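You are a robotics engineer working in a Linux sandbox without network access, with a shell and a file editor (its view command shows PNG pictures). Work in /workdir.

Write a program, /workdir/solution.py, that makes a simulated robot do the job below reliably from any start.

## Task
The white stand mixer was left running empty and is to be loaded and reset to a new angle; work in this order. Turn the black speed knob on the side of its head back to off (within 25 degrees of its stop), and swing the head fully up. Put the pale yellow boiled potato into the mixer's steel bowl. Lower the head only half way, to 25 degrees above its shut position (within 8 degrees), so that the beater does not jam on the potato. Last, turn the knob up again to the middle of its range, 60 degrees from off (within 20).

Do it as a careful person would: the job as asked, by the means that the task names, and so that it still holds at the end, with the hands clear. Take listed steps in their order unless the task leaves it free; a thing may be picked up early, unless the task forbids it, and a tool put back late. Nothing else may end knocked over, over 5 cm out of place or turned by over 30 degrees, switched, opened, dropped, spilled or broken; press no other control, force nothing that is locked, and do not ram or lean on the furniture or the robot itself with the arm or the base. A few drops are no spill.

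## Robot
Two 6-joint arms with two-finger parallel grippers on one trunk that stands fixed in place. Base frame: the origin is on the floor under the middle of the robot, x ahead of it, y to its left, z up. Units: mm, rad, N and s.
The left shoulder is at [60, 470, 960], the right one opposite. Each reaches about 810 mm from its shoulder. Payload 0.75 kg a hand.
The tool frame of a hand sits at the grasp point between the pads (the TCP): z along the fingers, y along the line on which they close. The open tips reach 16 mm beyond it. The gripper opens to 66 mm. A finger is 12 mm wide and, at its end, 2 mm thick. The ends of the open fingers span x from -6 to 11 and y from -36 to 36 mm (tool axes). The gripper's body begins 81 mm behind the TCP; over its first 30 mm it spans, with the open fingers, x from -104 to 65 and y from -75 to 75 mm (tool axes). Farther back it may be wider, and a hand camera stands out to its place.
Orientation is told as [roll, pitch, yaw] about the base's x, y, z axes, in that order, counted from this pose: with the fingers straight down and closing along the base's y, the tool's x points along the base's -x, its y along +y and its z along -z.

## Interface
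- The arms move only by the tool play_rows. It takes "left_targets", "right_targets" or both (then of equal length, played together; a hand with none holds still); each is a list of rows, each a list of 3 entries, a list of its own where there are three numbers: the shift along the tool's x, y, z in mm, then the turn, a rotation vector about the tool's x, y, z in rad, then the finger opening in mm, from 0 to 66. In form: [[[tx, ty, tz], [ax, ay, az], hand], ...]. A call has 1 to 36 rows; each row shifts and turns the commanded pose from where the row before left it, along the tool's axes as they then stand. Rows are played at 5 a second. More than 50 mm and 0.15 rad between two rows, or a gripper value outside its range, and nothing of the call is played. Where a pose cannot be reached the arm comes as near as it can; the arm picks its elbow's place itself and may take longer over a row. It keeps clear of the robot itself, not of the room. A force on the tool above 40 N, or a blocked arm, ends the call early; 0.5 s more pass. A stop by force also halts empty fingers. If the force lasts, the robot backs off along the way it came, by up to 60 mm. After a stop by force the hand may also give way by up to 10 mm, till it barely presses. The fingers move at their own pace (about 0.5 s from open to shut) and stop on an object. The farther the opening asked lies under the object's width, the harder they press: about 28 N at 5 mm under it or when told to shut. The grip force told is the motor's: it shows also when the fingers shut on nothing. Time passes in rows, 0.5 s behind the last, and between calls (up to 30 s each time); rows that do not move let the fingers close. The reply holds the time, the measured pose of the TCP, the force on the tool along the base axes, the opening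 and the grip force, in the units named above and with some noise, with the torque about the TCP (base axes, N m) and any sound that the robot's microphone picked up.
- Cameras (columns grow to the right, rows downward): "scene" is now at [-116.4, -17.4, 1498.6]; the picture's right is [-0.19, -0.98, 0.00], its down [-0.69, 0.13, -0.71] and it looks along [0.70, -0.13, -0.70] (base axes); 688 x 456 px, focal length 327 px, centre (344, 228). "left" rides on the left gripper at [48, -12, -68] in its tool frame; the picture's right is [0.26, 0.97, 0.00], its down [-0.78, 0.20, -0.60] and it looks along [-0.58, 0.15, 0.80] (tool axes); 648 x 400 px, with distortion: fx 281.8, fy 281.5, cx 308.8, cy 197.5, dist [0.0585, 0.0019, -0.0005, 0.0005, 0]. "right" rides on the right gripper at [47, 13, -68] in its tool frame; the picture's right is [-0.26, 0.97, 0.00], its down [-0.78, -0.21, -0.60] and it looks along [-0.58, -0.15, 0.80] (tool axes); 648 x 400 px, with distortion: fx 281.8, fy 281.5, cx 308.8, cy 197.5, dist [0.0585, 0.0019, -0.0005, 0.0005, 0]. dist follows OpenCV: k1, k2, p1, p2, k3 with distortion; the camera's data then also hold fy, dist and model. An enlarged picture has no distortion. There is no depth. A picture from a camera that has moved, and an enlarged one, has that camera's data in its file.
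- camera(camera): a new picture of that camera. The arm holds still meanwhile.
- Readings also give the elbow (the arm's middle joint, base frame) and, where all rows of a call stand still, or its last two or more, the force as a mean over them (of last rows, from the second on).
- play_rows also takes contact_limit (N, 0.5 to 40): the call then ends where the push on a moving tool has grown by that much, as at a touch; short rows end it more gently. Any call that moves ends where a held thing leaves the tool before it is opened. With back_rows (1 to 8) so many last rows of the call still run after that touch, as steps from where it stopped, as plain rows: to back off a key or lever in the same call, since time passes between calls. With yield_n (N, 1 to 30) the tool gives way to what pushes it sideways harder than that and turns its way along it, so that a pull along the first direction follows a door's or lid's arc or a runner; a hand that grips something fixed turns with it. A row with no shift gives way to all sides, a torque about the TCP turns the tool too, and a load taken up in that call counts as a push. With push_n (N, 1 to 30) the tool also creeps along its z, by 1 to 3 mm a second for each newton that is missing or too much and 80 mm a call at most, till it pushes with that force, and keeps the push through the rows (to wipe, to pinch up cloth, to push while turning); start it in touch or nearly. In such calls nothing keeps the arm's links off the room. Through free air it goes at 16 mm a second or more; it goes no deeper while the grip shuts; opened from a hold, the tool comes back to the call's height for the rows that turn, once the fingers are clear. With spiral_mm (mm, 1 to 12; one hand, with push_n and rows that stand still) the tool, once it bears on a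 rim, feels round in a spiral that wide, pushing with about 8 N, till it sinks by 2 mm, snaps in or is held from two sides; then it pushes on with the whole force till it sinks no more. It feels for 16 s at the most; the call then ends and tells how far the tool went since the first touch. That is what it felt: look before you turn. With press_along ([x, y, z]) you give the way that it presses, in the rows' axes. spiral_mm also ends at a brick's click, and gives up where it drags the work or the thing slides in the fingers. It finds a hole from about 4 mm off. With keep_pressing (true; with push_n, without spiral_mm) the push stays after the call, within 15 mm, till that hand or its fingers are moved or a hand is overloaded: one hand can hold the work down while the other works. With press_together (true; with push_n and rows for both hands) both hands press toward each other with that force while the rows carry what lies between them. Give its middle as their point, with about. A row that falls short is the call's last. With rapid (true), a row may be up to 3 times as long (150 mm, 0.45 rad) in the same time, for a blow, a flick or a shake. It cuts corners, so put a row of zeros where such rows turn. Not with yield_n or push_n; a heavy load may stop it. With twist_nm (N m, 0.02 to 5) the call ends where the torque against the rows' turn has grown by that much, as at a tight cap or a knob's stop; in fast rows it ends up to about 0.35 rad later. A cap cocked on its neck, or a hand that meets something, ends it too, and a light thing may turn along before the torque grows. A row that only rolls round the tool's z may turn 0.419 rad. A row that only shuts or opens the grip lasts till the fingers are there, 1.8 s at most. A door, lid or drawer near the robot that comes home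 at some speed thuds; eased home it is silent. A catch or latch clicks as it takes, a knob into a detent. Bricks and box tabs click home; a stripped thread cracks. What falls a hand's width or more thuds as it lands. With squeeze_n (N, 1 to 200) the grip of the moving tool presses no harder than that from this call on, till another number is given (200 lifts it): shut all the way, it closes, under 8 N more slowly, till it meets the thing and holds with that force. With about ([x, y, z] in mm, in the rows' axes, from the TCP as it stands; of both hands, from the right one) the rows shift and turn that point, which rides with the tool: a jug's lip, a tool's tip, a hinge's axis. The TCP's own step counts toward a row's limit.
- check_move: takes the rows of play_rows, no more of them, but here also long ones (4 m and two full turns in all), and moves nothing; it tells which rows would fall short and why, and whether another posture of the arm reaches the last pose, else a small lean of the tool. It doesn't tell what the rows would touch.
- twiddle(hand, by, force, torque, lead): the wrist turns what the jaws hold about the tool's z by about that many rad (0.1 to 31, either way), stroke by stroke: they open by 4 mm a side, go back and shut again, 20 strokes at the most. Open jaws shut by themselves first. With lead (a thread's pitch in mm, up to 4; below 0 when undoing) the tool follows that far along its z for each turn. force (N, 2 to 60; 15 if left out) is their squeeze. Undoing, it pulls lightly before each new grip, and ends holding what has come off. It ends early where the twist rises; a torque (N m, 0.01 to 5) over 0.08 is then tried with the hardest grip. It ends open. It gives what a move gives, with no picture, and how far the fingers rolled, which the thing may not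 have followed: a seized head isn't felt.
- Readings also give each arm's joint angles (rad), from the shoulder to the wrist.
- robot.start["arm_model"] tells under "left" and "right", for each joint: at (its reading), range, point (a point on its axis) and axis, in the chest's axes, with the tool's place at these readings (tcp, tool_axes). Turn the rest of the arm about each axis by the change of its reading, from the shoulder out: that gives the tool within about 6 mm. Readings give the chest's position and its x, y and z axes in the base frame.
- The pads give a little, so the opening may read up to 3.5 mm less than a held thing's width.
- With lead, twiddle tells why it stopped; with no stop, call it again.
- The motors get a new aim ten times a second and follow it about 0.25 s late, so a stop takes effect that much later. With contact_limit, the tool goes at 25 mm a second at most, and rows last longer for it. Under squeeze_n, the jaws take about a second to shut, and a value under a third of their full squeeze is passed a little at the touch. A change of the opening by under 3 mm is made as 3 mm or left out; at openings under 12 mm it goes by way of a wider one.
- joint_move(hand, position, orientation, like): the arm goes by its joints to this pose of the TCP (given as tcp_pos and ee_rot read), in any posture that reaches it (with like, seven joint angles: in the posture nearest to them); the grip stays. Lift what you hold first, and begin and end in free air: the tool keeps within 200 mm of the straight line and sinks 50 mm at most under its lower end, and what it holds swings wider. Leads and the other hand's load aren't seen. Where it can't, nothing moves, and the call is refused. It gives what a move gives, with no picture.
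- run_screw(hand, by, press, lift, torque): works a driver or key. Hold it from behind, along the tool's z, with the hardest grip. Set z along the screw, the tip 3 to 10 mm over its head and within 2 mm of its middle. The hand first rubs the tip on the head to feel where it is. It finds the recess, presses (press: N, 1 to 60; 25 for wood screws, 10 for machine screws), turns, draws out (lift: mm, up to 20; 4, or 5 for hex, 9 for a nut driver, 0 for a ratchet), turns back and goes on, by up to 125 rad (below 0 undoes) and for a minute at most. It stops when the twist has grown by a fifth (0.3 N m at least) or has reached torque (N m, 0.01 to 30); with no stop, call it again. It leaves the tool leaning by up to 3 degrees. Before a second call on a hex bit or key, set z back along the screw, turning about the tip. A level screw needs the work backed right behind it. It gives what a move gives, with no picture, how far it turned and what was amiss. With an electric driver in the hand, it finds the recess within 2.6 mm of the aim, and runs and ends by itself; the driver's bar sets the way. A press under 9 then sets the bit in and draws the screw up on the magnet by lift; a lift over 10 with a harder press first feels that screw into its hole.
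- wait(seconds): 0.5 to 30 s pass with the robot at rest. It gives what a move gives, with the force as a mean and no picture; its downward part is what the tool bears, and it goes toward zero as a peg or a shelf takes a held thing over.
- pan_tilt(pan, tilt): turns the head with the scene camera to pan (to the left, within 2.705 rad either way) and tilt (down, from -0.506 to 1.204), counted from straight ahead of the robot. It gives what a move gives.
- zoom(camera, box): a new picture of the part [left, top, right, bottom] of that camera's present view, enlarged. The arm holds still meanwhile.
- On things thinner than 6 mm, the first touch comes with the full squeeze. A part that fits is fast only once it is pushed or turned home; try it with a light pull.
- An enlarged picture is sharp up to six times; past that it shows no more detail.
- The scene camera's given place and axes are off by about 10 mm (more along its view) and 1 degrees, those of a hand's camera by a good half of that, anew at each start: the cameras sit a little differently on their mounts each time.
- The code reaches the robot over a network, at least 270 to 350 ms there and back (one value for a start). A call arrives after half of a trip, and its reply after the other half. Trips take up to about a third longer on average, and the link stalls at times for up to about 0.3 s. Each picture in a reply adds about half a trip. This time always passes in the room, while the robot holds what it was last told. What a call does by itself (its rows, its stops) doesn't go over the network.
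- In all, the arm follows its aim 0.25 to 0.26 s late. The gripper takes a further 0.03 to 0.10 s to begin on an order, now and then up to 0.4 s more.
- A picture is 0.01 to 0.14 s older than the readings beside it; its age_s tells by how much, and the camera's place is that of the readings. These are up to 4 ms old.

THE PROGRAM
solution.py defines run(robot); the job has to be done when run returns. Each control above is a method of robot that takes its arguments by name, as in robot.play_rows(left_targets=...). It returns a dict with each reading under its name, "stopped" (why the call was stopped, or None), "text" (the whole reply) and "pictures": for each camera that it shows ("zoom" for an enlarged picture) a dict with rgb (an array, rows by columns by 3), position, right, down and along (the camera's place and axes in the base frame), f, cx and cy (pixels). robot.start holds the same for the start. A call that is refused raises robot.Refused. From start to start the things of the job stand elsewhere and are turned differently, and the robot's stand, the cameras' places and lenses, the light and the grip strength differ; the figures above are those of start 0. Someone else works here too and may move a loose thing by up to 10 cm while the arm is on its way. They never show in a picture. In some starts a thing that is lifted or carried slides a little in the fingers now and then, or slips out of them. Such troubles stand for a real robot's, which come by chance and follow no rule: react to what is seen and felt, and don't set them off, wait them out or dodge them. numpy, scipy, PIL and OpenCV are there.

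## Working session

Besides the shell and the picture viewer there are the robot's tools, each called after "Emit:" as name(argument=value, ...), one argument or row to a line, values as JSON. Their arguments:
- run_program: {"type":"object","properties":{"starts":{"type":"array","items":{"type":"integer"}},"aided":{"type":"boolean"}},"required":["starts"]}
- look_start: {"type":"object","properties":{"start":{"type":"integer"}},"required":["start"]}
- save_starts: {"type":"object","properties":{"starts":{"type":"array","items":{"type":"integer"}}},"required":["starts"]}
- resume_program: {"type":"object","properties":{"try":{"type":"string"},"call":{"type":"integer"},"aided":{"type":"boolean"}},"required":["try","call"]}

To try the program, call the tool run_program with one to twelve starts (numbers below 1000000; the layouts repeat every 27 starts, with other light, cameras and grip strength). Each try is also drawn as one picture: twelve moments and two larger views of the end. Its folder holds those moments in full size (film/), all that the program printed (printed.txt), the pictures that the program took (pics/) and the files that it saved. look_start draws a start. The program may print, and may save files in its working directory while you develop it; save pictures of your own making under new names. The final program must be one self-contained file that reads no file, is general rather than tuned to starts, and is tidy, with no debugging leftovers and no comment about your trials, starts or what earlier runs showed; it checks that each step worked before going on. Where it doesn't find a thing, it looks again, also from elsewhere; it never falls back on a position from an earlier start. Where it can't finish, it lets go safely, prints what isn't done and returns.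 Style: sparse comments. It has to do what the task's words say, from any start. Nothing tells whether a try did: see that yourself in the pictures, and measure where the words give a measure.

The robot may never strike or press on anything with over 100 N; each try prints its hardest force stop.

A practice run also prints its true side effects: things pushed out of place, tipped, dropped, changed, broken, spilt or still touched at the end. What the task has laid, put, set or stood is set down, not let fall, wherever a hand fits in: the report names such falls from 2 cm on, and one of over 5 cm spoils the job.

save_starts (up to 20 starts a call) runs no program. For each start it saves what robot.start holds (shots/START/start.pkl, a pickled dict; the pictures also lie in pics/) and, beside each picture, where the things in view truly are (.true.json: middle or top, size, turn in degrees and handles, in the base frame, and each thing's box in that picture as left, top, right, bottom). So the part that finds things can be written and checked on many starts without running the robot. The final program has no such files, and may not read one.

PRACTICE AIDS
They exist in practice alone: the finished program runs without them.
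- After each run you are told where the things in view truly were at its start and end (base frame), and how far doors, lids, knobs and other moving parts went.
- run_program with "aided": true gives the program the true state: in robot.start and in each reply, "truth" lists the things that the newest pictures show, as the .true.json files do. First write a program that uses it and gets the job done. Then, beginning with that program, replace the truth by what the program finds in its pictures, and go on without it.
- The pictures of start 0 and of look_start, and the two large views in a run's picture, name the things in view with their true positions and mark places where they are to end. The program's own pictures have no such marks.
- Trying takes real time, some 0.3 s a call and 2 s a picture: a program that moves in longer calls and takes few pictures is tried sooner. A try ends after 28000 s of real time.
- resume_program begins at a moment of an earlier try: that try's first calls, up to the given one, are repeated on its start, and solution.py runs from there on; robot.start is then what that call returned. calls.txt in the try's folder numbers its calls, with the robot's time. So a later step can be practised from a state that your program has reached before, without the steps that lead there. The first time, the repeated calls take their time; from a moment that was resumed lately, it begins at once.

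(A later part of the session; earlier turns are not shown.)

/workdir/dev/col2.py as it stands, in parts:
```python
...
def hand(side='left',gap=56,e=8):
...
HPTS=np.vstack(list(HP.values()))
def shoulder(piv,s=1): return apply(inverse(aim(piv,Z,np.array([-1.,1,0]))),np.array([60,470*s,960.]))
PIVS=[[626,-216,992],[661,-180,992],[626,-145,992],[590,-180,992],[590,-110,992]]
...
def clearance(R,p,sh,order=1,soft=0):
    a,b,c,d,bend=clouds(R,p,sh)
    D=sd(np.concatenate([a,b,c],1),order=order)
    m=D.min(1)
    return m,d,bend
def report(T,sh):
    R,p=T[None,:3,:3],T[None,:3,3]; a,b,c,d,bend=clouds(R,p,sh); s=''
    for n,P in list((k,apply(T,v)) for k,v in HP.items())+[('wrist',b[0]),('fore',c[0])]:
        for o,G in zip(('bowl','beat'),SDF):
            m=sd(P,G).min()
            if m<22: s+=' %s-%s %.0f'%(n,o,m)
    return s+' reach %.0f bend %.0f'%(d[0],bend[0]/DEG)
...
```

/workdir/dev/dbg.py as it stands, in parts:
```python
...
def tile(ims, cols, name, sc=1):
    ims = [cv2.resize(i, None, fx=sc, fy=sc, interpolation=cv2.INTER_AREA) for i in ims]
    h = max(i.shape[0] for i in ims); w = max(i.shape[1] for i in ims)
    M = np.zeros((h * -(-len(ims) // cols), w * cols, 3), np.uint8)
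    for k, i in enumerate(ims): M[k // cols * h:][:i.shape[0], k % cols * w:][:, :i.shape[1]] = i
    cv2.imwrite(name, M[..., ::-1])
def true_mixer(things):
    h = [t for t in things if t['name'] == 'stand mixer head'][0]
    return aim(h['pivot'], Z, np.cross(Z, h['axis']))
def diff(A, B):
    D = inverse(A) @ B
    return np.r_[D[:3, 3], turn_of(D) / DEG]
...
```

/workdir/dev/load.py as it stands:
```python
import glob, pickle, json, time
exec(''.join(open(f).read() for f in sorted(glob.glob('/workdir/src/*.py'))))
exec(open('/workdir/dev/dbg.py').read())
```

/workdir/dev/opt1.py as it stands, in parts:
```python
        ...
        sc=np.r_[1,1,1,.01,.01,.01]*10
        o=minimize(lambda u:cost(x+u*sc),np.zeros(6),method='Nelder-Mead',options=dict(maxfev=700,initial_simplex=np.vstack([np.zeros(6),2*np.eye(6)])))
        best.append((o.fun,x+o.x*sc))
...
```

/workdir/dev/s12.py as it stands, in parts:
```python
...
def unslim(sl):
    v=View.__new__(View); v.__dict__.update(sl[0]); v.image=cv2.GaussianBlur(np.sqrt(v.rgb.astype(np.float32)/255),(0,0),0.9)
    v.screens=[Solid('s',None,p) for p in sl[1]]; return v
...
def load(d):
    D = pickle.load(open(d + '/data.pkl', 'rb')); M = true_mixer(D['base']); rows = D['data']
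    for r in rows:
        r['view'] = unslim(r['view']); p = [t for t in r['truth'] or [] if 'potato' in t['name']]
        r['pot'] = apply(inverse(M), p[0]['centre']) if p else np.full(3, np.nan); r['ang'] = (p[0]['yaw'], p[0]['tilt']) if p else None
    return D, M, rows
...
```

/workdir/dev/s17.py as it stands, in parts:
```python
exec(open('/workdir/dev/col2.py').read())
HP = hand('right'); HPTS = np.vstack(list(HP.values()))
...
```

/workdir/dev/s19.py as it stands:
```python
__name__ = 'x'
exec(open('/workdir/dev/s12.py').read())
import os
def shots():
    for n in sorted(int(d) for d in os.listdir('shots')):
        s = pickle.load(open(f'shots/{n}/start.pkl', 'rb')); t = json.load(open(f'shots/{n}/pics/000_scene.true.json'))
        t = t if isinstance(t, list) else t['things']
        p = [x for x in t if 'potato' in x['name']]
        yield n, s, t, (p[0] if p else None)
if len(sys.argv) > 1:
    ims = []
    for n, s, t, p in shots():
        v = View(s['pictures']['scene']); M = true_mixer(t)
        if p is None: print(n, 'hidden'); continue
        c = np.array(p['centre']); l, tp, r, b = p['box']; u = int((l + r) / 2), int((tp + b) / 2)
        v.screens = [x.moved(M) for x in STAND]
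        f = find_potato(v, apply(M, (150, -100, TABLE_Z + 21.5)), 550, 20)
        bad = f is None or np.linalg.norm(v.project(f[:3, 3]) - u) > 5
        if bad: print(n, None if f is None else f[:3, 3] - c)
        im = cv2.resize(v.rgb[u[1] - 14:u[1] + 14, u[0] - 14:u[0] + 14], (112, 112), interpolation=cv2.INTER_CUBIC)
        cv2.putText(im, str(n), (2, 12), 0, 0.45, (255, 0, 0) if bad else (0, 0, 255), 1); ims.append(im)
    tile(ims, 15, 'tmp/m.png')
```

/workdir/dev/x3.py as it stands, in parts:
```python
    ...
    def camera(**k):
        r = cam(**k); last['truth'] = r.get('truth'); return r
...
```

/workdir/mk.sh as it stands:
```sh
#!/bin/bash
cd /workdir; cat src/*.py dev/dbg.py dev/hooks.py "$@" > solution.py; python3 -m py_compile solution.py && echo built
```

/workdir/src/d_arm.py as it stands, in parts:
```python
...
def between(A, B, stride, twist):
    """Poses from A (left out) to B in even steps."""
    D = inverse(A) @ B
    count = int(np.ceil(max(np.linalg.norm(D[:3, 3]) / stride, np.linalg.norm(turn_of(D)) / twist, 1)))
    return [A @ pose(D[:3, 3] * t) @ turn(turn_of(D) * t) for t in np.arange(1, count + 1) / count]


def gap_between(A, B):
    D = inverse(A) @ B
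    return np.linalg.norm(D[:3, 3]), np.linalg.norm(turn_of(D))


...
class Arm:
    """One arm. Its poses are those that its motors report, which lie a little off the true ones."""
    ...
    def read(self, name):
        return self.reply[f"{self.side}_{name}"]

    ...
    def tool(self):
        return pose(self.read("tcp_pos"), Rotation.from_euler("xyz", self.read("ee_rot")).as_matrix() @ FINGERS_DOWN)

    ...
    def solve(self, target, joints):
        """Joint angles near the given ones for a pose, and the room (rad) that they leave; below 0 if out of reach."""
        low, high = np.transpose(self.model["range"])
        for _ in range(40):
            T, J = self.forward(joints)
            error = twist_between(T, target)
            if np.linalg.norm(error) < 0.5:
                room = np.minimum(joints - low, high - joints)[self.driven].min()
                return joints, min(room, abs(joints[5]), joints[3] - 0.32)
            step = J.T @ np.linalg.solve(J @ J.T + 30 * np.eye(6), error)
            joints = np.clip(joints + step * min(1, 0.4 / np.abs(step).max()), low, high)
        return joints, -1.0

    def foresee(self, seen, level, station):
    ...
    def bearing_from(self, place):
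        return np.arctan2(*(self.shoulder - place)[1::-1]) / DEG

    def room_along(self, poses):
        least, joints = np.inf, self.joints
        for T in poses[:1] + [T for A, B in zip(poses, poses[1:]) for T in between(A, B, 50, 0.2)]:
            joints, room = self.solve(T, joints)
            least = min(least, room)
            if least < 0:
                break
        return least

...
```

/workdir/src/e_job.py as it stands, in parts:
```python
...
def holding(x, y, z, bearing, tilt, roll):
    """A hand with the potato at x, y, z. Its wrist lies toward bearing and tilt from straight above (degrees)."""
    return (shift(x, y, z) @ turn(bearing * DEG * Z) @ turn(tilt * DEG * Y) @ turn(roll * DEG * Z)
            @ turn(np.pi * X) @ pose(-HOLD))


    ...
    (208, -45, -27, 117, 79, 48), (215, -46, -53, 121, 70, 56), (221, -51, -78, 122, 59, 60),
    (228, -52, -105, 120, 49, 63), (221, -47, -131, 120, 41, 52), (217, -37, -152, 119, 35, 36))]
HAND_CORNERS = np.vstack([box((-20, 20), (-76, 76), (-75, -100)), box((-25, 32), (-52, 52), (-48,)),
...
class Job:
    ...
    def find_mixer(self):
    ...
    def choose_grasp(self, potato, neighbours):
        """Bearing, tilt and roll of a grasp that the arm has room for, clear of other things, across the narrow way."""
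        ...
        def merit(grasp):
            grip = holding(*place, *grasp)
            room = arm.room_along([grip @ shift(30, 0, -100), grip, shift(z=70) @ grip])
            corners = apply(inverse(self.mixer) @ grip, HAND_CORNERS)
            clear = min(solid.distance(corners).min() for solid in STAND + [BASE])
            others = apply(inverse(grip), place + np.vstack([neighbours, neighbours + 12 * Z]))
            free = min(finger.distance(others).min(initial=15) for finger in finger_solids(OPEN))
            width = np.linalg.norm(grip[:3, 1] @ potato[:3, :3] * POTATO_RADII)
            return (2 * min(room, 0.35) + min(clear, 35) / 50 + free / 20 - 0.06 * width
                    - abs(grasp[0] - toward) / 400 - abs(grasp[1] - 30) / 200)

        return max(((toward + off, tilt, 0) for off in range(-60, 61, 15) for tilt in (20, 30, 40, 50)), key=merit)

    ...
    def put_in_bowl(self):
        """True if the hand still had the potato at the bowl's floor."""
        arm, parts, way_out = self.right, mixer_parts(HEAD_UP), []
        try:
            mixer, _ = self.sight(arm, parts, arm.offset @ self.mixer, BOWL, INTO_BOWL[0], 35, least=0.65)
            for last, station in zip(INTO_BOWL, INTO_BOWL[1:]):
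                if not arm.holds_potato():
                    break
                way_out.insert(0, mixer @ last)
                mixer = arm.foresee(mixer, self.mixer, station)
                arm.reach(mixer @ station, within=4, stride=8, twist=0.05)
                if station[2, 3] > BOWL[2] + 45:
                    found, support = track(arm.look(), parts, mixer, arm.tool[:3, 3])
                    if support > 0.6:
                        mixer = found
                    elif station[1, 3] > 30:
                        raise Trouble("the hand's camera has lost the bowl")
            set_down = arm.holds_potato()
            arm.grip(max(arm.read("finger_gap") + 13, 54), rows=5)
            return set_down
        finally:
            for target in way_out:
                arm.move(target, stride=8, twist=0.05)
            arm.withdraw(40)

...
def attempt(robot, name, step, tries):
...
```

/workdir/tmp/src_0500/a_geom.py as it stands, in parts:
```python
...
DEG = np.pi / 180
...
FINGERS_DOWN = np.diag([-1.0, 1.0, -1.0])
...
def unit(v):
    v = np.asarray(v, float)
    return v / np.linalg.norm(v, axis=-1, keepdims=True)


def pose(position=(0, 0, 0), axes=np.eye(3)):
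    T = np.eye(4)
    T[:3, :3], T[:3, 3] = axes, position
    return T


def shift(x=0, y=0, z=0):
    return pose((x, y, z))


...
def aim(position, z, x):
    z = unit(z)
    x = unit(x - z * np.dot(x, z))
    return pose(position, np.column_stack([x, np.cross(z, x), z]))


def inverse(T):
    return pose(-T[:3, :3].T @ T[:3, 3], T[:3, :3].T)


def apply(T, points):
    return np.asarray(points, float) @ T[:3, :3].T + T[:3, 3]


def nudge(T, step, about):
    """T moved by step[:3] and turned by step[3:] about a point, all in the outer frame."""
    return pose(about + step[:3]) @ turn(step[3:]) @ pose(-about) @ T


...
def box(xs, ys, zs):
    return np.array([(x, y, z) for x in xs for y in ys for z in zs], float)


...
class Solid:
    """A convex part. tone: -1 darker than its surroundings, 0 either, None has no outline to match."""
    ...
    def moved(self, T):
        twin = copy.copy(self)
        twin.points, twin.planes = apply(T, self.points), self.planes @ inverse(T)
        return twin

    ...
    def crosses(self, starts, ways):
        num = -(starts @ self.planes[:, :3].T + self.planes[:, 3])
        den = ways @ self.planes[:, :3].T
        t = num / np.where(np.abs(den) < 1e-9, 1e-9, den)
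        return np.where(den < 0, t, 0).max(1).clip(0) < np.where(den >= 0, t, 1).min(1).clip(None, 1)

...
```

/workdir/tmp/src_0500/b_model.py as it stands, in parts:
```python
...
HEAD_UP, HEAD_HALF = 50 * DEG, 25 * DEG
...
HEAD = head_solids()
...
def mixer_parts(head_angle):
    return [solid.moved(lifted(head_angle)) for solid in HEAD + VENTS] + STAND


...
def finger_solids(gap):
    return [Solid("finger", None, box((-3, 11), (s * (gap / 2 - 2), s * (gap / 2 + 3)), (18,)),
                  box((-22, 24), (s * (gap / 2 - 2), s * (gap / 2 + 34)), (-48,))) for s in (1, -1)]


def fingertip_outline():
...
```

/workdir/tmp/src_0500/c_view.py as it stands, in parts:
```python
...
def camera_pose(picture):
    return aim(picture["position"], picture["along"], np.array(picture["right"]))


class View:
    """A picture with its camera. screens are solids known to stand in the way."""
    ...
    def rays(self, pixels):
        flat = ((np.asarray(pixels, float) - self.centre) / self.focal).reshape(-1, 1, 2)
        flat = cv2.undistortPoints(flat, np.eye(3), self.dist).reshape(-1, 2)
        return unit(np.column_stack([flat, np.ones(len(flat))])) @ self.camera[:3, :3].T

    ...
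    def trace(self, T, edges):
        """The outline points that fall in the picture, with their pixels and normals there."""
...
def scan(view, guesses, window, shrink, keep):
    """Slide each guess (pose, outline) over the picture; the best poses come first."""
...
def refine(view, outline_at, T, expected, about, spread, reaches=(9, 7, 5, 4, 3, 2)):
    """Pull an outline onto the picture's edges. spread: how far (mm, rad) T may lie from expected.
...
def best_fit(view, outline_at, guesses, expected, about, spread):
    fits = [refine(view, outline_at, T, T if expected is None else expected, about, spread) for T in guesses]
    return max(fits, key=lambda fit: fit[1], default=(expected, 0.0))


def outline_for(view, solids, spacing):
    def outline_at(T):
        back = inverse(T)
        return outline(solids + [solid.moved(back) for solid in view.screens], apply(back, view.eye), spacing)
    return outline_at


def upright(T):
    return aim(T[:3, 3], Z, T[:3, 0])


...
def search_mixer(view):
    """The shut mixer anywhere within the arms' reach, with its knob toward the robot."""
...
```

View /workdir/tmp/m.png

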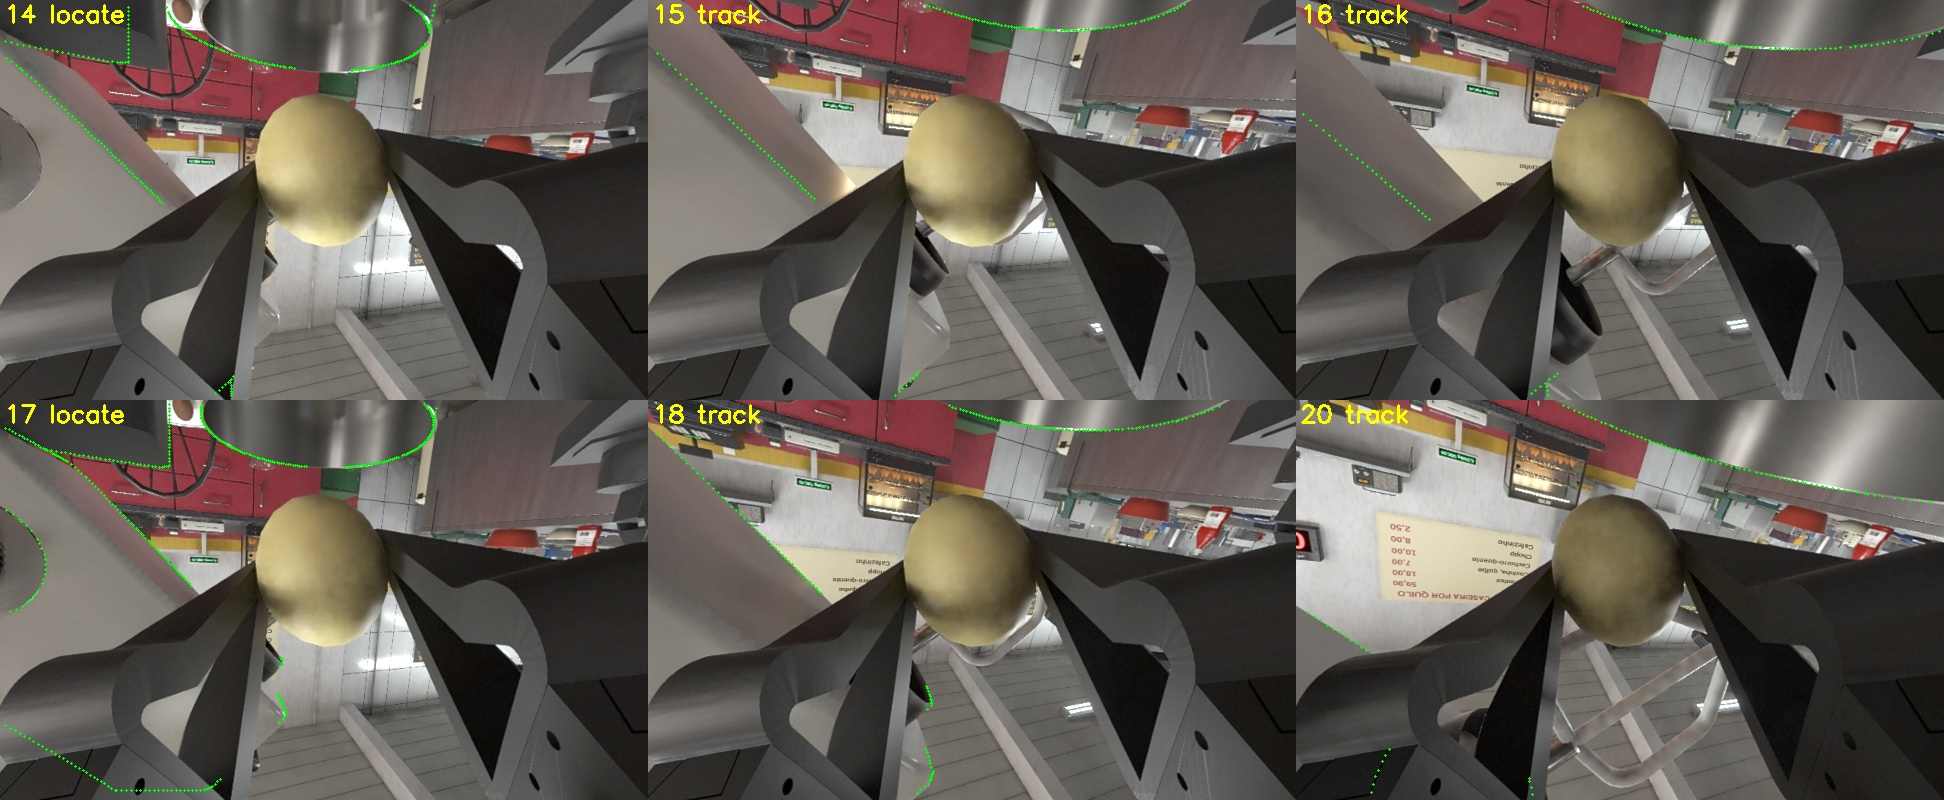

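```bash
cd /workdir && cat > dev/s21.py <<'E'
__name__ = 'x'
exec(open('/workdir/dev/s12.py').read())
R = [r for r in pickle.load(open('runs/036_start185/rec.pkl', 'rb')) if r[0] == 'locate' and not r[2]]
for _, sl, ishead, expected, about, doubt, _ in R:
    view = unslim(sl); solids = mixer_parts(HEAD_UP)
    outline_at = outline_for(view, solids, 3)
    edges, centre = outline_at(expected), apply(expected, about)
    sight = unit(centre - view.eye)
    guesses = [(nudge(expected, np.r_[d * sight, roll * sight], centre), edges)
               for d in np.linspace(-doubt, doubt, 11) for roll in np.linspace(-doubt, doubt, 5) * 0.13 * DEG]
    window = min(doubt * view.focal[0] / np.linalg.norm(centre - view.eye), 110)
    print(view.focal, window)
    for G in [expected] + scan(view, guesses, window, 3, 14):
        T, s = refine(view, outline_at, G, expected, centre, (doubt, 0.06))
        print(apply(inverse(expected) @ G, about) - about, '->', apply(inverse(expected) @ T, about) - about, diff(expected, T)[3:], '%.2f' % s, len(view.trace(T, outline_at(T))[0]))
E
python3 dev/s21.py
```

```text
[ 281.8  281.5] 32.39423767432329
[ 0.0 -0.0  0.0] -> [ 5.8  4.9 -1.0] [-0.8  0.6  4.9] 0.61 341
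[-13.9  29.9   8.0] -> [-13.9  30.6   7.9] [ 1.0  0.1  0.2] 0.63 222
[-11.6  23.6   5.9] -> [-14.4  27.6   7.2] [ 0.9  0.2 -0.1] 0.67 225
[ 9.9  4.0 -1.0] -> [ 9.1  5.2 -0.5] [-1.6  0.5  3.9] 0.64 340
[-16.2  28.5   5.8] -> [-13.6  27.0   6.6] [ 0.4  0.2 -0.5] 0.58 229
[ 12.4   5.6   1.3] -> [ 8.4  2.6 -0.9] [-1.5  0.5  3.7] 0.63 352
[ 9.7 -2.7 -0.2] -> [ 7.9  2.6 -1.4] [-1.3  0.6  3.8] 0.65 351
[12.2 -2.2 -3.1] -> [ 7.8  2.7 -1.3] [-1.3  0.6  3.9] 0.65 351
[ 10.0  11.3   0.8] -> [ 9.1  5.1 -0.5] [-1.6  0.5  3.9] 0.65 340
[ 10.1  11.9   3.4] -> [ 9.1  5.1 -0.5] [-1.6  0.5  3.9] 0.65 340
[  2.9  15.6   3.3] -> [ 9.4  4.8 -1.0] [-1.5  0.3  3.2] 0.69 333
[  9.6 -10.0  -2.0] -> [ 8.0  2.4 -1.5] [-1.3  0.5  3.5] 0.66 347
[-14.0  22.6   6.2] -> [-14.2  27.3   7.1] [ 0.9  0.2 -0.2] 0.65 225
[ 10.2  18.6   2.6] -> [ 9.3 10.6 -0.8] [-2.2  0.8  4.6] 0.58 341
[-6.9 18.3  3.6] -> [-11.1  24.0   5.8] [ 0.6  0.1  1.5] 0.65 238
[ 281.8  281.5] 32.564075435968824
[ 0.0 -0.0  0.0] -> [ 6.9  3.5 -1.7] [-0.9  0.6  3.9] 0.69 366
[10.0  4.0 -0.9] -> [ 9.3  4.5 -1.2] [-1.6  0.3  3.3] 0.64 369
[12.4 -2.3 -3.0] -> [ 7.6  2.5 -1.5] [-1.7  0.7  4.1] 0.64 363
[-9.2 24.5  5.7] -> [-11.4  26.1   5.6] [ 0.1  0.1  1.9] 0.64 244
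[ 9.8 -2.7 -0.1] -> [ 7.8  2.3 -2.0] [-1.3  0.5  3.4] 0.69 363
[-14.0  29.9   8.0] -> [-17.0  33.1   8.5] [ 1.0 -0.2  1.5] 0.62 233
[ 10.0   4.5   1.8] -> [ 8.2  2.1 -1.7] [-1.5  0.4  3.3] 0.68 362
[-16.3  28.4   5.7] -> [-14.3  27.1   4.9] [-0.2 -1.2 -2.6] 0.65 219
[ 9.7 -9.9 -1.9] -> [ 7.6  2.5 -2.0] [-1.1  0.6  3.4] 0.69 365
[ 5.2  9.3  1.4] -> [ 9.3  4.6 -1.2] [-1.6  0.3  3.3] 0.65 369
[  3.0  15.6   3.4] -> [ 7.3  6.5 -1.0] [-0.9  0.5  4.2] 0.63 365
[ 10.2  11.2   0.9] -> [ 8.7  4.5 -1.0] [-1.9  0.6  4.1] 0.57 374
[  9.7 -10.5  -4.6] -> [ 7.2  3.0 -1.4] [-1.3  0.8  4.2] 0.67 365
[-6.9 18.3  3.6] -> [-11.5  23.9   5.6] [ 0.4  0.1  1.5] 0.62 250
[-11.7  23.6   5.9] -> [-14.2  26.7   6.3] [ 0.5 -0.3  3.6] 0.61 247
```

```bash
cd /workdir && cat > dev/s22.py <<'E'
__name__ = 'x'
exec(open('/workdir/dev/s12.py').read())
def fs(gap):
    return [Solid("finger", None, box((-3, 11), (s * (gap / 2 - 2), s * (gap / 2 + 3)), (18,)),
                  box((-24, 28), (s * (gap / 2 - 2), s * (gap / 2 + 36)), (-46, -80))) for s in (1, -1)]
R = [r for r in pickle.load(open('runs/036_start185/rec.pkl', 'rb')) if r[0] == 'locate']
ims = []
for r in (R[-4], R[-1], [x for x in R if not x[2]][1]):
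    v = unslim(r[1]); pts = v.screens[0].points
    gap = 42 if len(v.screens) == 3 else 66
    A, B = finger_solids(gap)[0].points, pts
    ca, cb = A.mean(0), B.mean(0); U, _, Vt = np.linalg.svd((B - cb).T @ (A - ca)); Rm = U @ np.diag([1, 1, np.linalg.det(U @ Vt)]) @ Vt; tool = pose(cb - Rm @ ca, Rm)
    u = np.mgrid[0:648:6, 0:400:6].reshape(2, -1).T; rays = v.rays(u); im = v.rgb.copy()
    old = np.any([s.crosses(v.eye + 0 * rays, 500 * rays) for s in v.screens], 0); new = np.any([s.moved(tool).crosses(v.eye + 0 * rays, 500 * rays) for s in fs(gap)], 0)
    for p, o, n in zip(u, old, new):
        if o or n: cv2.circle(im, tuple(p.tolist()), 1, (255, 0, 0) if o else (0, 255, 255), -1)
    ims.append(im)
tile(ims, 3, 'tmp/m.png')
E
python3 dev/s22.py
```

```text
(no output)
```

View /workdir/tmp/m.png

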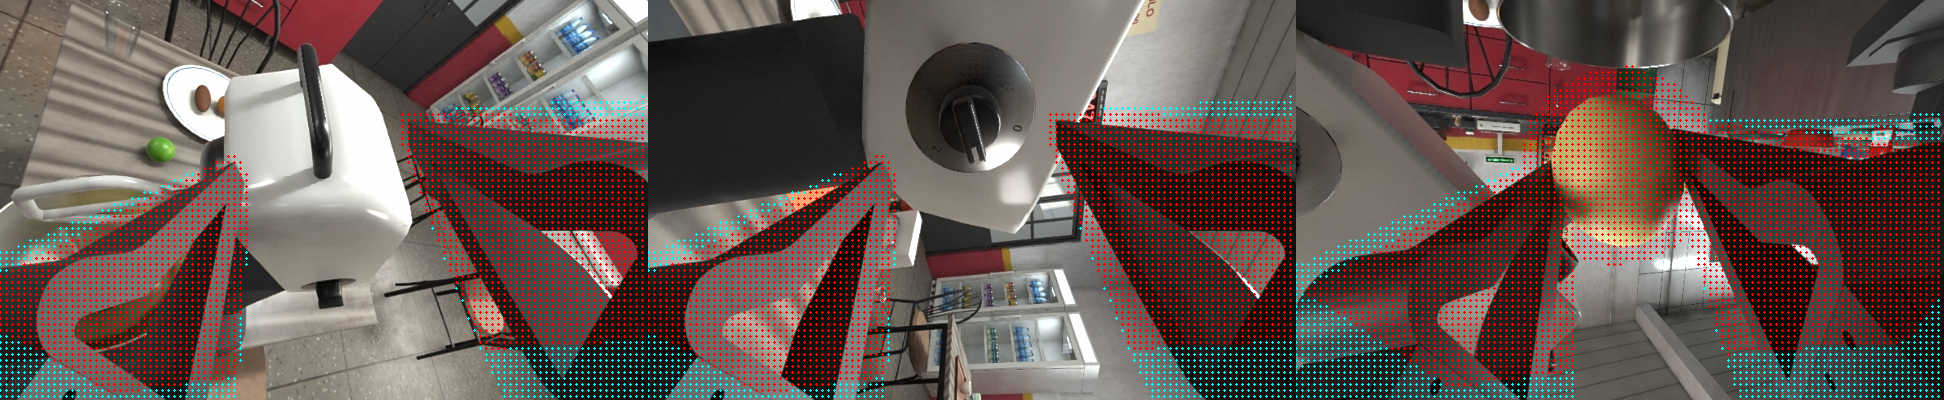

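```bash
cd /workdir && cat > dev/s23.py <<'E'
__name__ = 'x'
exec(open('/workdir/dev/s12.py').read())
import multiprocessing as mp
def extend(v):
    for i in (0, 1):
        P = v.screens[i].points; b = P[4:]; n = unit(np.cross(b[1] - b[0], b[2] - b[0])); n *= np.sign(n @ (P[0] - b[0]))
        v.screens[i] = Solid('s', None, P, b - 32 * n)
def fits(view, solids, expected, about, doubt, keep):
    outline_at = outline_for(view, solids, 3)
    edges, centre = outline_at(expected), apply(expected, about)
    sight = unit(centre - view.eye)
    guesses = [(nudge(expected, np.r_[d * sight, roll * sight], centre), edges)
               for d in np.linspace(-doubt, doubt, 11) for roll in np.linspace(-doubt, doubt, 5) * 0.13 * DEG]
    window = min(doubt * view.focal[0] / np.linalg.norm(centre - view.eye), 110)
    out = []
    for G in scan(view, guesses, window, 3, keep):
        T, s = refine(view, outline_at, G, expected, centre, (doubt, 0.06))
        out.append(np.r_[apply(T, about) - apply(expected, about), s, len(view.trace(T, outline_at(T))[0])])
    return np.array(out)
def work(f):
    out = []
    for r in pickle.load(open(f, 'rb')):
        if r[0] != 'locate': continue
        _, sl, ishead, exp, about, doubt, res = r
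        if ishead and doubt < 35 and f < 'runs/032': continue
        v = unslim(sl); extend(v)
        out.append((f[5:18], about.astype(int), doubt, np.r_[apply(res[0], about) - apply(exp, about), res[1]], fits(v, HEAD if ishead else mixer_parts(HEAD_UP), exp, about, doubt, 12)))
    return out
import __main__; __main__.work = work; work.__module__ = '__main__'
files = sorted(glob.glob('runs/*/rec.pkl'))[-70:]
with mp.Pool(2) as p: allr = sum(p.map(work, files), [])
pickle.dump(allr, open('tmp/fits.pkl', 'wb'))
E
export OMP_NUM_THREADS=1 OPENBLAS_NUM_THREADS=1; timeout 575 python3 dev/s23.py; cat > dev/s24.py <<'E'
import pickle, numpy as np
np.set_printoptions(precision=2, suppress=True, linewidth=200)
A = pickle.load(open('tmp/fits.pkl', 'rb')); print(len(A))
for key in ((50, 55), (50, 15), (302, 55), (302, 15), (206, 55), (206, 35)):
    S = [r for r in A if (r[1][0], r[2]) == key]
    print(key, len(S), 'old', np.percentile([r[3][3] for r in S], [0, 5, 50]), 'new', np.percentile([r[4][:6, 3].max() for r in S], [0, 5, 50]))
for f, about, doubt, old, F in A:
    a = F[:6][F[:6, 3].argmax()]; m = F[:, 3] * F[:, 4] / (F[:, 4] + 100); b = F[:6][m[:6].argmax()]; c = F[m.argmax()]
    if max(np.linalg.norm(x[:3] - old[:3]) for x in (a, b, c)) > 8: print(f, about[0], doubt, *['%s %.2f' % (x[:3].round(), x[3]) + (' n%d |' % x[4] if len(x) > 4 else ' |') for x in (old, a, b, c)])
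E
python3 dev/s24.py
```

```text
526
(50, 55) 126 old [0.5  0.71 0.82] new [0.5  0.71 0.82]
(50, 15) 92 old [0.56 0.65 0.76] new [0.56 0.65 0.76]
(302, 55) 162 old [0.52 0.67 0.74] new [0.52 0.67 0.74]
(302, 15) 56 old [0.56 0.6  0.67] new [0.56 0.6  0.67]
(206, 55) 26 old [0.48 0.68 0.83] new [0.48 0.68 0.85]
(206, 35) 31 old [0.67 0.7  0.87] new [0.72 0.78 0.87]
024_start122/ 302 55 [-13. -23.  25.] 0.68 | [-13. -23.  25.] 0.68 n205 | [-13. -23.  25.] 0.68 n205 | [-14. -15.  22.] 0.70 n202 |
028_start152/ 206 55 [ 12. -58.  37.] 0.48 | [ 12. -58.  37.] 0.48 n144 | [21. 13. 18.] 0.40 n258 | [22. 15. 16.] 0.44 n252 |
029_start162/ 302 55 [ 6. 11. 18.] 0.74 | [ 6. 11. 18.] 0.74 n178 | [ 6. 11. 18.] 0.74 n178 | [ 8. -3. 22.] 0.75 n183 |
030_start146/ 206 70 [-31.  46. -17.] 0.49 | [-31.  47. -16.] 0.51 n280 | [-31.  47. -16.] 0.51 n280 | [-32.  33. -14.] 0.52 n285 |
030_start152/ 206 70 [ 42.   5. -34.] 0.42 | [ 42.   5. -34.] 0.42 n338 | [ -1.  -8. -43.] 0.42 n461 | [ -1.  -8. -43.] 0.42 n461 |
036_start181/ 302 15 [6. 1. 1.] 0.71 | [6. 1. 1.] 0.71 n184 | [6. 1. 1.] 0.71 n184 | [ 6. -9.  4.] 0.74 n191 |
036_start184/ 302 55 [-29.   1.  -4.] 0.72 | [-29.   1.  -4.] 0.72 n204 | [-29.   1.  -4.] 0.72 n204 | [-29. -10.  -2.] 0.74 n209 |
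036_start184/ 302 55 [ 18. -28.   7.] 0.63 | [ 18. -28.   7.] 0.63 n462 | [ 18. -28.   7.] 0.63 n462 | [ 14. -23.  13.] 0.75 n461 |
036_start185/ 206 35 [-10. -29.   7.] 0.67 | [-7.  4. -1.] 0.79 n294 | [-7.  4. -1.] 0.79 n294 | [-7.  4. -1.] 0.79 n294 |
```

```bash
cd /workdir && cat > dev/s25.py <<'E'
exec(open('/workdir/dev/col2.py').read())
HP = hand('right'); HPTS = np.vstack(list(HP.values()))
np.set_printoptions(precision=0, suppress=True, linewidth=200)
prev = holding(215, -46, -131, 120, 41, 52)
def clear(p, z):
    T = holding(p[0], p[1], z, *p[2:]); path = between(prev, T, 8, 0.06)
    R = np.array([s[:3,:3] for s in path]); q = np.array([s[:3,3] for s in path])
    return np.min([clearance(R, q, shoulder(pv, -1))[0] for pv in PIVS[:2] + PIVS[4:]], 0)
p0 = np.array([211, -36, 119, 35, 36.])
for z in (-152, -155, -157, -159):
    r = minimize(lambda p: -clear(p, z).min() + 0.002 * ((p - p0) ** 2).sum(), p0, method='Nelder-Mead', options=dict(initial_simplex=p0 + np.vstack([np.zeros(5), 5 * np.eye(5)]), maxfev=250))
    print(z, clear(p0, z), r.x, clear(r.x, z), report(holding(r.x[0], r.x[1], z, *r.x[2:]), shoulder(PIVS[0], -1)))
E
python3 dev/s25.py; grep -B9 -A1 "== put_in_bowl" runs/036_start181/full.txt | cut -c1-100
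```

```text
-152 [12. 11. 11. 11. 10. 10.] [218. -37. 122.  36.  33.] [12. 12. 12. 12. 12. 11.]  rail-bowl 12 d405-beat 22 cam-bowl 20 fing-bowl 11 wrist-bowl 11 wrist-beat 18 fore-bowl 15 fore-beat 18 reach 520 bend 40
-155 [12. 12. 12. 11. 10.  9.] [216. -34. 121.  35.  27.] [12. 12. 12. 11. 11. 11. 11. 11.]  rail-bowl 11 cam-bowl 19 fing-bowl 11 wrist-bowl 11 wrist-beat 17 fore-bowl 15 fore-beat 18 reach 520 bend 40
-157 [12. 12. 11. 10. 10.  7.] [217. -32. 122.  35.  21.] [12. 12. 12. 11. 11. 11. 11. 11. 11.]  rail-bowl 11 cam-bowl 19 fing-bowl 11 wrist-bowl 11 wrist-beat 17 fore-bowl 15 fore-beat 17 reach 520 bend 41
-159 [13. 12. 10. 10.  9.  5.] [218. -29. 124.  34.  16.] [12. 12. 11. 11. 11. 11. 11. 10. 10. 10.]  rail-bowl 10 cam-bowl 18 fing-bowl 10 wrist-bowl 10 wrist-beat 18 fore-bowl 14 fore-beat 18 reach 521 bend 42
 #16 potato (array([ 291.2,   63.2, 1021.9]), array([-1.8, -3.1, -5. ]), 16)
 #17 potato (array([ 292.1,   63.8, 1022.5]), array([0.9, 0.6, 0.6]), 3)
 grip right 42.4 3.6 t 179.5
== hand_over t 189.0 peak F 17  gaps 66.0 42.4
 #18 locate sup 0.90 [  7.6 -10.9  10.7] [-1.4 -3.7 -1.2]
 #19 track 0.86 [-0.3 -0.   0.7] [-0.   0.2 -0.6]
 #20 track 0.91 [ 0.2 -1.7  1. ] [-0.1 -0.2 -0.4]
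 #21 track 0.92 [ 0.9 -1.7  1.5] [-0.1 -0.4 -0.1]
 #22 track 0.77 [ 0.8  0.5 -0.3] [0.1 0.5 0. ]
== put_in_bowl t 261.5 peak F 29 True gaps 66.0 55.2
 yellow in bowl 0.454
```

```bash
cd /workdir && python3 - <<'E'
import glob
def rep(old, new):
    f = [f for f in glob.glob('src/*.py') if old in open(f).read()][0]; s = open(f).read(); assert s.count(old) == 1; open(f, 'w').write(s.replace(old, new))
rep("(s * (gap / 2 - 2), s * (gap / 2 + 34)), (-48,)))", "(s * (gap / 2 - 2), s * (gap / 2 + 34)), (-48, -80)))")
rep("(217, -37, -152, 119, 35, 36)", "(222, -33, -157, 122, 35, 21)")
rep("INTO_BOWL[0], 35, least=0.65)", "INTO_BOWL[0], 35, least=0.7)")
rep('''                    - abs(grasp[0] - toward) / 400 - abs(grasp[1] - 30) / 200)

        return max(((toward + off, tilt, 0) for off in range(-60, 61, 15) for tilt in (20, 30, 40, 50)), key=merit)''',
'''                    - abs(grasp[0] - toward) / 400 - abs(grasp[1] - 30) / 200 - max(grasp[1] - 50, 0) / 15)

        return max(((toward + off, tilt, 0) for off in range(-60, 61, 15) for tilt in range(20, 61, 10)), key=merit)''')
E
cat > dev/s26.py <<'E'
__name__ = 'x'
exec(open('/workdir/dev/s12.py').read())
class R: pass
st_ = pickle.load(open('shots/18/start.pkl', 'rb')); rb = R(); rb.start = st_
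J = Job(rb); J.mixer = aim((626, -216, 992), Z, np.array([-1., 1, 0])); A = J.left
for d in (700, 720, 735, 745, 750, 755, 760, 770):
    p = np.r_[np.array([60, 470]) + d * unit([710, -315]), 778]
    over = holding(*p, A.bearing_from(p), 15, 0) @ shift(100, 0, -170)
    q, room = A.solve(over, np.array(st_['left_joint angles'])); A.reply['left_joint angles'] = q
    g = J.choose_grasp(pose(p), np.zeros((0, 3))); grip = holding(*p, *g)
    print(d, 'overview %.2f' % room, np.round(g), ['%.2f' % A.solve(grip @ shift(0.3 * (b - 45), 0, -b) if b else grip, q)[1] for b in (95, 45, 0)], '%.2f' % A.solve(shift(z=70) @ grip, q)[1])
E
python3 dev/s26.py
```

```text
700 overview 0.64 [ 141.0   50.0    0.0] ['0.30', '0.31', '0.18'] 0.31
720 overview 0.56 [ 141.0   50.0    0.0] ['0.31', '0.28', '0.09'] 0.22
735 overview 0.49 [ 156.0   50.0    0.0] ['0.09', '0.21', '0.05'] 0.18
745 overview 0.44 [ 156.0   60.0    0.0] ['0.23', '0.08', '0.04'] 0.16
750 overview 0.41 [ 156.0   60.0    0.0] ['0.21', '0.06', '0.02'] 0.16
755 overview 0.38 [ 111.0   30.0    0.0] ['-1.00', '-1.00', '-1.00'] -1.00
760 overview 0.33 [ 111.0   30.0    0.0] ['-1.00', '-1.00', '-1.00'] -1.00
770 overview 0.17 [ 141.0   30.0    0.0] ['-1.00', '-1.00', '-1.00'] -1.00
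```

```bash
cd /workdir && python3 - <<'E'
import glob
def rep(old, new):
    f = [f for f in glob.glob('src/*.py') if old in open(f).read()][0]; s = open(f).read(); assert s.count(old) == 1; open(f, 'w').write(s.replace(old, new))
rep("        return joints, -1.0\n", "        return joints, -1 - np.linalg.norm(error) / 10\n")
rep('''            least = min(least, room)
            if least < 0:
                break
''', '''            least = min(least, room)
''')
E
time python3 dev/s26.py
cat > dev/x5.py <<'E'
_cg = Job.choose_grasp
def _cg2(self, potato, nb):
    g = _cg(self, potato, nb); return (self.left.bearing_from(potato[:3, 3]), 60, 0)
Job.choose_grasp = _cg2
def MAIN(robot):
    job = Job(robot)
    job.find_mixer()
    reach = Arm.reach
    def r(arm, target, **k):
        try: reach(arm, target, **k)
        finally: print('reach', np.round(gap_between(arm.tool, target), 2), 'F', arm.read('ft_force'), 'z %.0f' % arm.tool[2, 3])
    Arm.reach = r
    job.way_to_meeting = lambda: [None, shift(-100, 30, 90) @ job.picked_at]
    attempt(robot, 'pick', job.pick_potato, 3)
    print('gap', job.left.read('finger_gap'))
E
./mk.sh dev/x5.py
```

```text
700 overview 0.64 [ 141.0   50.0    0.0] ['0.30', '0.31', '0.18'] 0.31
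720 overview 0.56 [ 141.0   50.0    0.0] ['0.31', '0.28', '0.09'] 0.22
735 overview 0.49 [ 156.0   50.0    0.0] ['0.09', '0.21', '0.05'] 0.18
745 overview 0.44 [ 156.0   60.0    0.0] ['0.23', '0.08', '0.04'] 0.16
750 overview 0.41 [ 156.0   60.0    0.0] ['0.21', '0.06', '0.02'] 0.16
755 overview 0.38 [ 156.0   60.0    0.0] ['0.20', '0.04', '-1.98'] 0.14
760 overview 0.33 [ 156.0   60.0    0.0] ['0.18', '0.02', '-4.14'] 0.11
770 overview 0.17 [ 156.0   60.0    0.0] ['0.15', '0.02', '-8.38'] 0.04
built
real	0m25.471s
user	0m25.743s
sys	0m0.100s
```

Emit:
run_program(
  starts=[0,167,168,109],
)

```text
start 0: the program ran to its end; ended at 41 s after 20 calls; force stops 0; side effects: boiled1 is still touched; picture: runs/037_start0/film.png
truly, at the start (base frame, mm): stand mixer speed dial middle [574.0, -196.0, 1048.0], turned to 60.0 degrees (shut 0.0, open 120.0); stand mixer head middle [574.0, -92.0, 1046.0], turned to -0.0 degrees (shut 0.0, open 50.0); boiled potato middle [687.0, 229.0, 781.0], turned -178.0 degrees; mixer bowl middle [503.0, -48.0, 876.0], turned -135.0 degrees
truly, at the end (base frame, mm): stand mixer speed dial middle [574.0, -196.0, 1048.0], turned to 60.0 degrees (shut 0.0, open 120.0); stand mixer head middle [574.0, -92.0, 1046.0], turned to -0.0 degrees (shut 0.0, open 50.0); boiled potato middle [586.0, 263.0, 870.0], turned -178.0 degrees; mixer bowl middle [503.0, -48.0, 876.0], turned -135.0 degrees; green lime middle [750.0, 113.0, 786.0], turned 135.0 degrees; table glass middle [863.0, 368.0, 807.0], turned 135.0 degrees; stand mixer beater middle [516.0, -35.0, 891.0], turned to 17359.8 degrees (shut 0.0, open 180.0); fried kibbeh middle [936.0, 189.0, 786.0], turned 135.0 degrees; stand mixer middle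 [566.0, -85.0, 872.0], turned -135.0 degrees; lunch plate middle [962.0, 165.0, 770.0], turned -127.0 degrees; chicken croquette middle [984.0, 145.0, 804.0], turned 163.0 degrees
truly, parts that move: stand mixer speed dial turns from 0 (shut) to 120 (open) degrees: 60 at the start, 60 to 60 on the way, 60 at the end; stand mixer head turns from 0 (shut) to 50 (open) degrees: -0 at the start, -0 to -0 on the way, -0 at the end; stand mixer beater turns from 0 (shut) to 180 (open) degrees: 6955.8 at the start, 6955.8 to 17359.8 on the way, 17359.8 at the end
reach [5.2 0. ] F [-18.0, 7.3, -2.6] z 942
reach [3.3 0. ] F [2.9, -1.9, 5.6] z 826
reach [3.6 0. ] F [12.2, -4.3, -12.4] z 825
reach [0.6 0. ] F [-11.9, 5.0, 8.5] z 818
reach [2.2 0. ] F [4.6, -0.4, 5.6] z 815
reach [1.4 0. ] F [-14.8, 5.1, 4.7] z 792
gap 51.3

start 167: the program ran to its end; ended at 36 s after 15 calls; force stops 0; side effects: boiled1 is still touched; picture: runs/037_start167/film.png
truly, at the start (base frame, mm): stand mixer speed dial middle [539.0, -232.0, 1048.0], turned to 60.0 degrees (shut 0.0, open 120.0); stand mixer head middle [538.0, -128.0, 1046.0], turned to -0.0 degrees (shut 0.0, open 50.0); boiled potato middle [713.0, 185.0, 781.0], turned -102.0 degrees; mixer bowl middle [468.0, -84.0, 876.0], turned -135.0 degrees
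truly, at the end (base frame, mm): stand mixer speed dial middle [539.0, -232.0, 1048.0], turned to 60.0 degrees (shut 0.0, open 120.0); stand mixer head middle [538.0, -128.0, 1046.0], turned to -0.0 degrees (shut 0.0, open 50.0); boiled potato middle [612.0, 214.0, 871.0], turned -102.0 degrees; mixer bowl middle [468.0, -84.0, 876.0], turned -135.0 degrees; green lime middle [714.0, 78.0, 786.0], turned 135.0 degrees; table glass middle [827.0, 332.0, 807.0], turned 135.0 degrees; fried kibbeh middle [901.0, 154.0, 786.0], turned 135.0 degrees; stand mixer beater middle [481.0, -71.0, 891.0], turned to 15617.4 degrees (shut 0.0, open 180.0); lunch plate middle [926.0, 130.0, 770.0], turned -127.0 degrees; chicken croquette middle [948.0, 110.0, 804.0], turned 163.0 degrees; stand mixer middle [530.0, -120.0, 872.0], turned -135.0 degrees
truly, parts that move: stand mixer speed dial turns from 0 (shut) to 120 (open) degrees: 60 at the start, 60 to 60 on the way, 60 at the end; stand mixer head turns from 0 (shut) to 50 (open) degrees: -0 at the start, -0 to -0 on the way, -0 at the end; stand mixer beater turns from 0 (shut) to 180 (open) degrees: 6912.6 at the start, 6912.6 to 15617.4 on the way, 15617.4 at the end
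reach [8. 0.] F [-24.4, 11.4, -3.9] z 929
reach [1.3 0. ] F [10.5, -4.1, -7.4] z 822
reach [0.3 0. ] F [-17.0, 7.7, 4.8] z 809
reach [1.3 0. ] F [-22.0, 9.6, 8.1] z 785
gap 47.0

start 168: the program ran to its end; ended at 35 s after 15 calls; force stops 0; side effects: boiled1 is still touched; picture: runs/037_start168/film.png
truly, at the start (base frame, mm): stand mixer speed dial middle [539.0, -232.0, 1048.0], turned to 60.0 degrees (shut 0.0, open 120.0); stand mixer head middle [538.0, -128.0, 1046.0], turned to -0.0 degrees (shut 0.0, open 50.0); boiled potato middle [682.0, 145.0, 781.0], turned 128.0 degrees; mixer bowl middle [468.0, -84.0, 876.0], turned -135.0 degrees
truly, at the end (base frame, mm): stand mixer speed dial middle [539.0, -232.0, 1048.0], turned to 60.0 degrees (shut 0.0, open 120.0); stand mixer head middle [538.0, -128.0, 1046.0], turned to -0.0 degrees (shut 0.0, open 50.0); boiled potato middle [581.0, 176.0, 868.0], turned 128.0 degrees; mixer bowl middle [468.0, -84.0, 876.0], turned -135.0 degrees; green lime middle [714.0, 78.0, 786.0], turned 135.0 degrees; stand mixer beater middle [481.0, -71.0, 891.0], turned to 15311.4 degrees (shut 0.0, open 180.0); table glass middle [827.0, 332.0, 807.0], turned 135.0 degrees; stand mixer middle [530.0, -120.0, 872.0], turned -135.0 degrees; fried kibbeh middle [901.0, 154.0, 786.0], turned 135.0 degrees; lunch plate middle [926.0, 130.0, 770.0], turned -127.0 degrees; chicken croquette middle [948.0, 110.0, 804.0], turned 163.0 degrees
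truly, parts that move: stand mixer speed dial turns from 0 (shut) to 120 (open) degrees: 60 at the start, 60 to 60 on the way, 60 at the end; stand mixer head turns from 0 (shut) to 50 (open) degrees: -0 at the start, -0 to -0 on the way, -0 at the end; stand mixer beater turns from 0 (shut) to 180 (open) degrees: 7078.2 at the start, 7078.2 to 15311.4 on the way, 15311.4 at the end
reach [6.7 0. ] F [-18.0, 9.0, -2.0] z 927
reach [1.8 0. ] F [12.9, -6.5, -8.3] z 817
reach [1.7 0. ] F [-14.4, 8.0, 6.3] z 805
reach [1.6 0. ] F [-18.6, 9.2, 7.4] z 780
gap 51.2

start 109: the program ran to its end; ended at 35 s after 16 calls; force stops 0; side effects: boiled1 is still touched; picture: runs/037_start109/film.png
truly, at the start (base frame, mm): stand mixer speed dial middle [539.0, -161.0, 1048.0], turned to 60.0 degrees (shut 0.0, open 120.0); stand mixer head middle [538.0, -57.0, 1046.0], turned to -0.0 degrees (shut 0.0, open 50.0); boiled potato middle [647.0, 237.0, 781.0], turned -130.0 degrees; mixer bowl middle [468.0, -13.0, 876.0], turned -135.0 degrees
truly, at the end (base frame, mm): stand mixer speed dial middle [539.0, -161.0, 1048.0], turned to 60.0 degrees (shut 0.0, open 120.0); stand mixer head middle [538.0, -57.0, 1046.0], turned to -0.0 degrees (shut 0.0, open 50.0); boiled potato middle [545.0, 266.0, 871.0], turned -130.0 degrees; mixer bowl middle [468.0, -13.0, 876.0], turned -135.0 degrees; green lime middle [714.0, 148.0, 786.0], turned 135.0 degrees; stand mixer beater middle [481.0, 0.0, 891.0], turned to 15163.8 degrees (shut 0.0, open 180.0); table glass middle [827.0, 403.0, 807.0], turned 135.0 degrees; stand mixer middle [530.0, -50.0, 872.0], turned -135.0 degrees; fried kibbeh middle [901.0, 225.0, 786.0], turned 135.0 degrees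; lunch plate middle [926.0, 201.0, 770.0], turned -127.0 degrees; chicken croquette middle [948.0, 180.0, 804.0], turned 163.0 degrees
truly, parts that move: stand mixer speed dial turns from 0 (shut) to 120 (open) degrees: 60 at the start, 60 to 60 on the way, 60 at the end; stand mixer head turns from 0 (shut) to 50 (open) degrees: -0 at the start, -0 to -0 on the way, -0 at the end; stand mixer beater turns from 0 (shut) to 180 (open) degrees: 6901.8 at the start, 6901.8 to 15163.8 on the way, 15163.8 at the end
reach [7.3 0. ] F [-14.6, 6.8, -0.7] z 930
reach [2.2 0. ] F [3.1, -0.6, 5.9] z 818
reach [1.9 0. ] F [-12.2, 7.4, 5.7] z 806
reach [4.2 0. ] F [13.1, -6.5, -10.6] z 781
gap 46.3
```

```bash
cd /workdir && cat > dev/s27.py <<'E'
exec(open('/workdir/dev/s19.py').read())
import multiprocessing as mp
def work(a):
    n, s, t, p = a
    v = View(s['pictures']['scene']); M = true_mixer(t); T, sup = search_mixer(v); out = [n, sup, *diff(M, upright(T))[[0, 1, 2, 5]]]
    for side in ('left', 'right'):
        pic = s['pictures'][side]
        tool = pose(s[side + '_tcp_pos'], Rotation.from_euler("xyz", s[side + '_ee_rot']).as_matrix() @ FINGERS_DOWN)
        view = View(pic, inverse(tool) @ camera_pose(pic)); edges = fingertip_outline()
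        guesses = [(pose(d * view.camera[:3, 2]), edges) for d in range(-16, 17, 2)]
        T, support = best_fit(view, lambda _: edges, scan(view, guesses, 56, 2, 4), np.eye(4), view.eye, (5, 0.008))
        out += [support, np.linalg.norm(T[:3, 3])]
    return out
import __main__; __main__.work = work; work.__module__ = '__main__'
with mp.Pool(2) as p: A = np.array(p.map(work, [a for a in shots() if a[0] > 100]))
np.set_printoptions(precision=2)
print(np.percentile(A[:, 1:], [0, 5, 50, 95, 100], axis=0))
print(A[(A[:, 1] < 0.78) | (A[:, 6] < 0.75) | (A[:, 8] < 0.75) | (np.linalg.norm(A[:, 2:5], axis=1) > 50)])
E
export OMP_NUM_THREADS=1 OPENBLAS_NUM_THREADS=1; timeout 575 python3 dev/s27.py; ./mk.sh
```

```text
[[  0.86 -23.56 -24.14 -28.19  -1.17   0.84   2.51   0.82   1.89]
 [  0.87 -19.12 -20.32 -16.34  -0.76   0.94   2.81   0.92   2.38]
 [  0.92  -4.09  -6.16   3.53   0.22   0.99   7.78   0.99   6.06]
 [  0.95  10.42  10.26  16.82   1.36   1.00  15.29   1.00  13.83]
 [  0.96  15.63  16.94  28.27   2.25   1.00  16.86   1.00  15.21]]
[]
built
```

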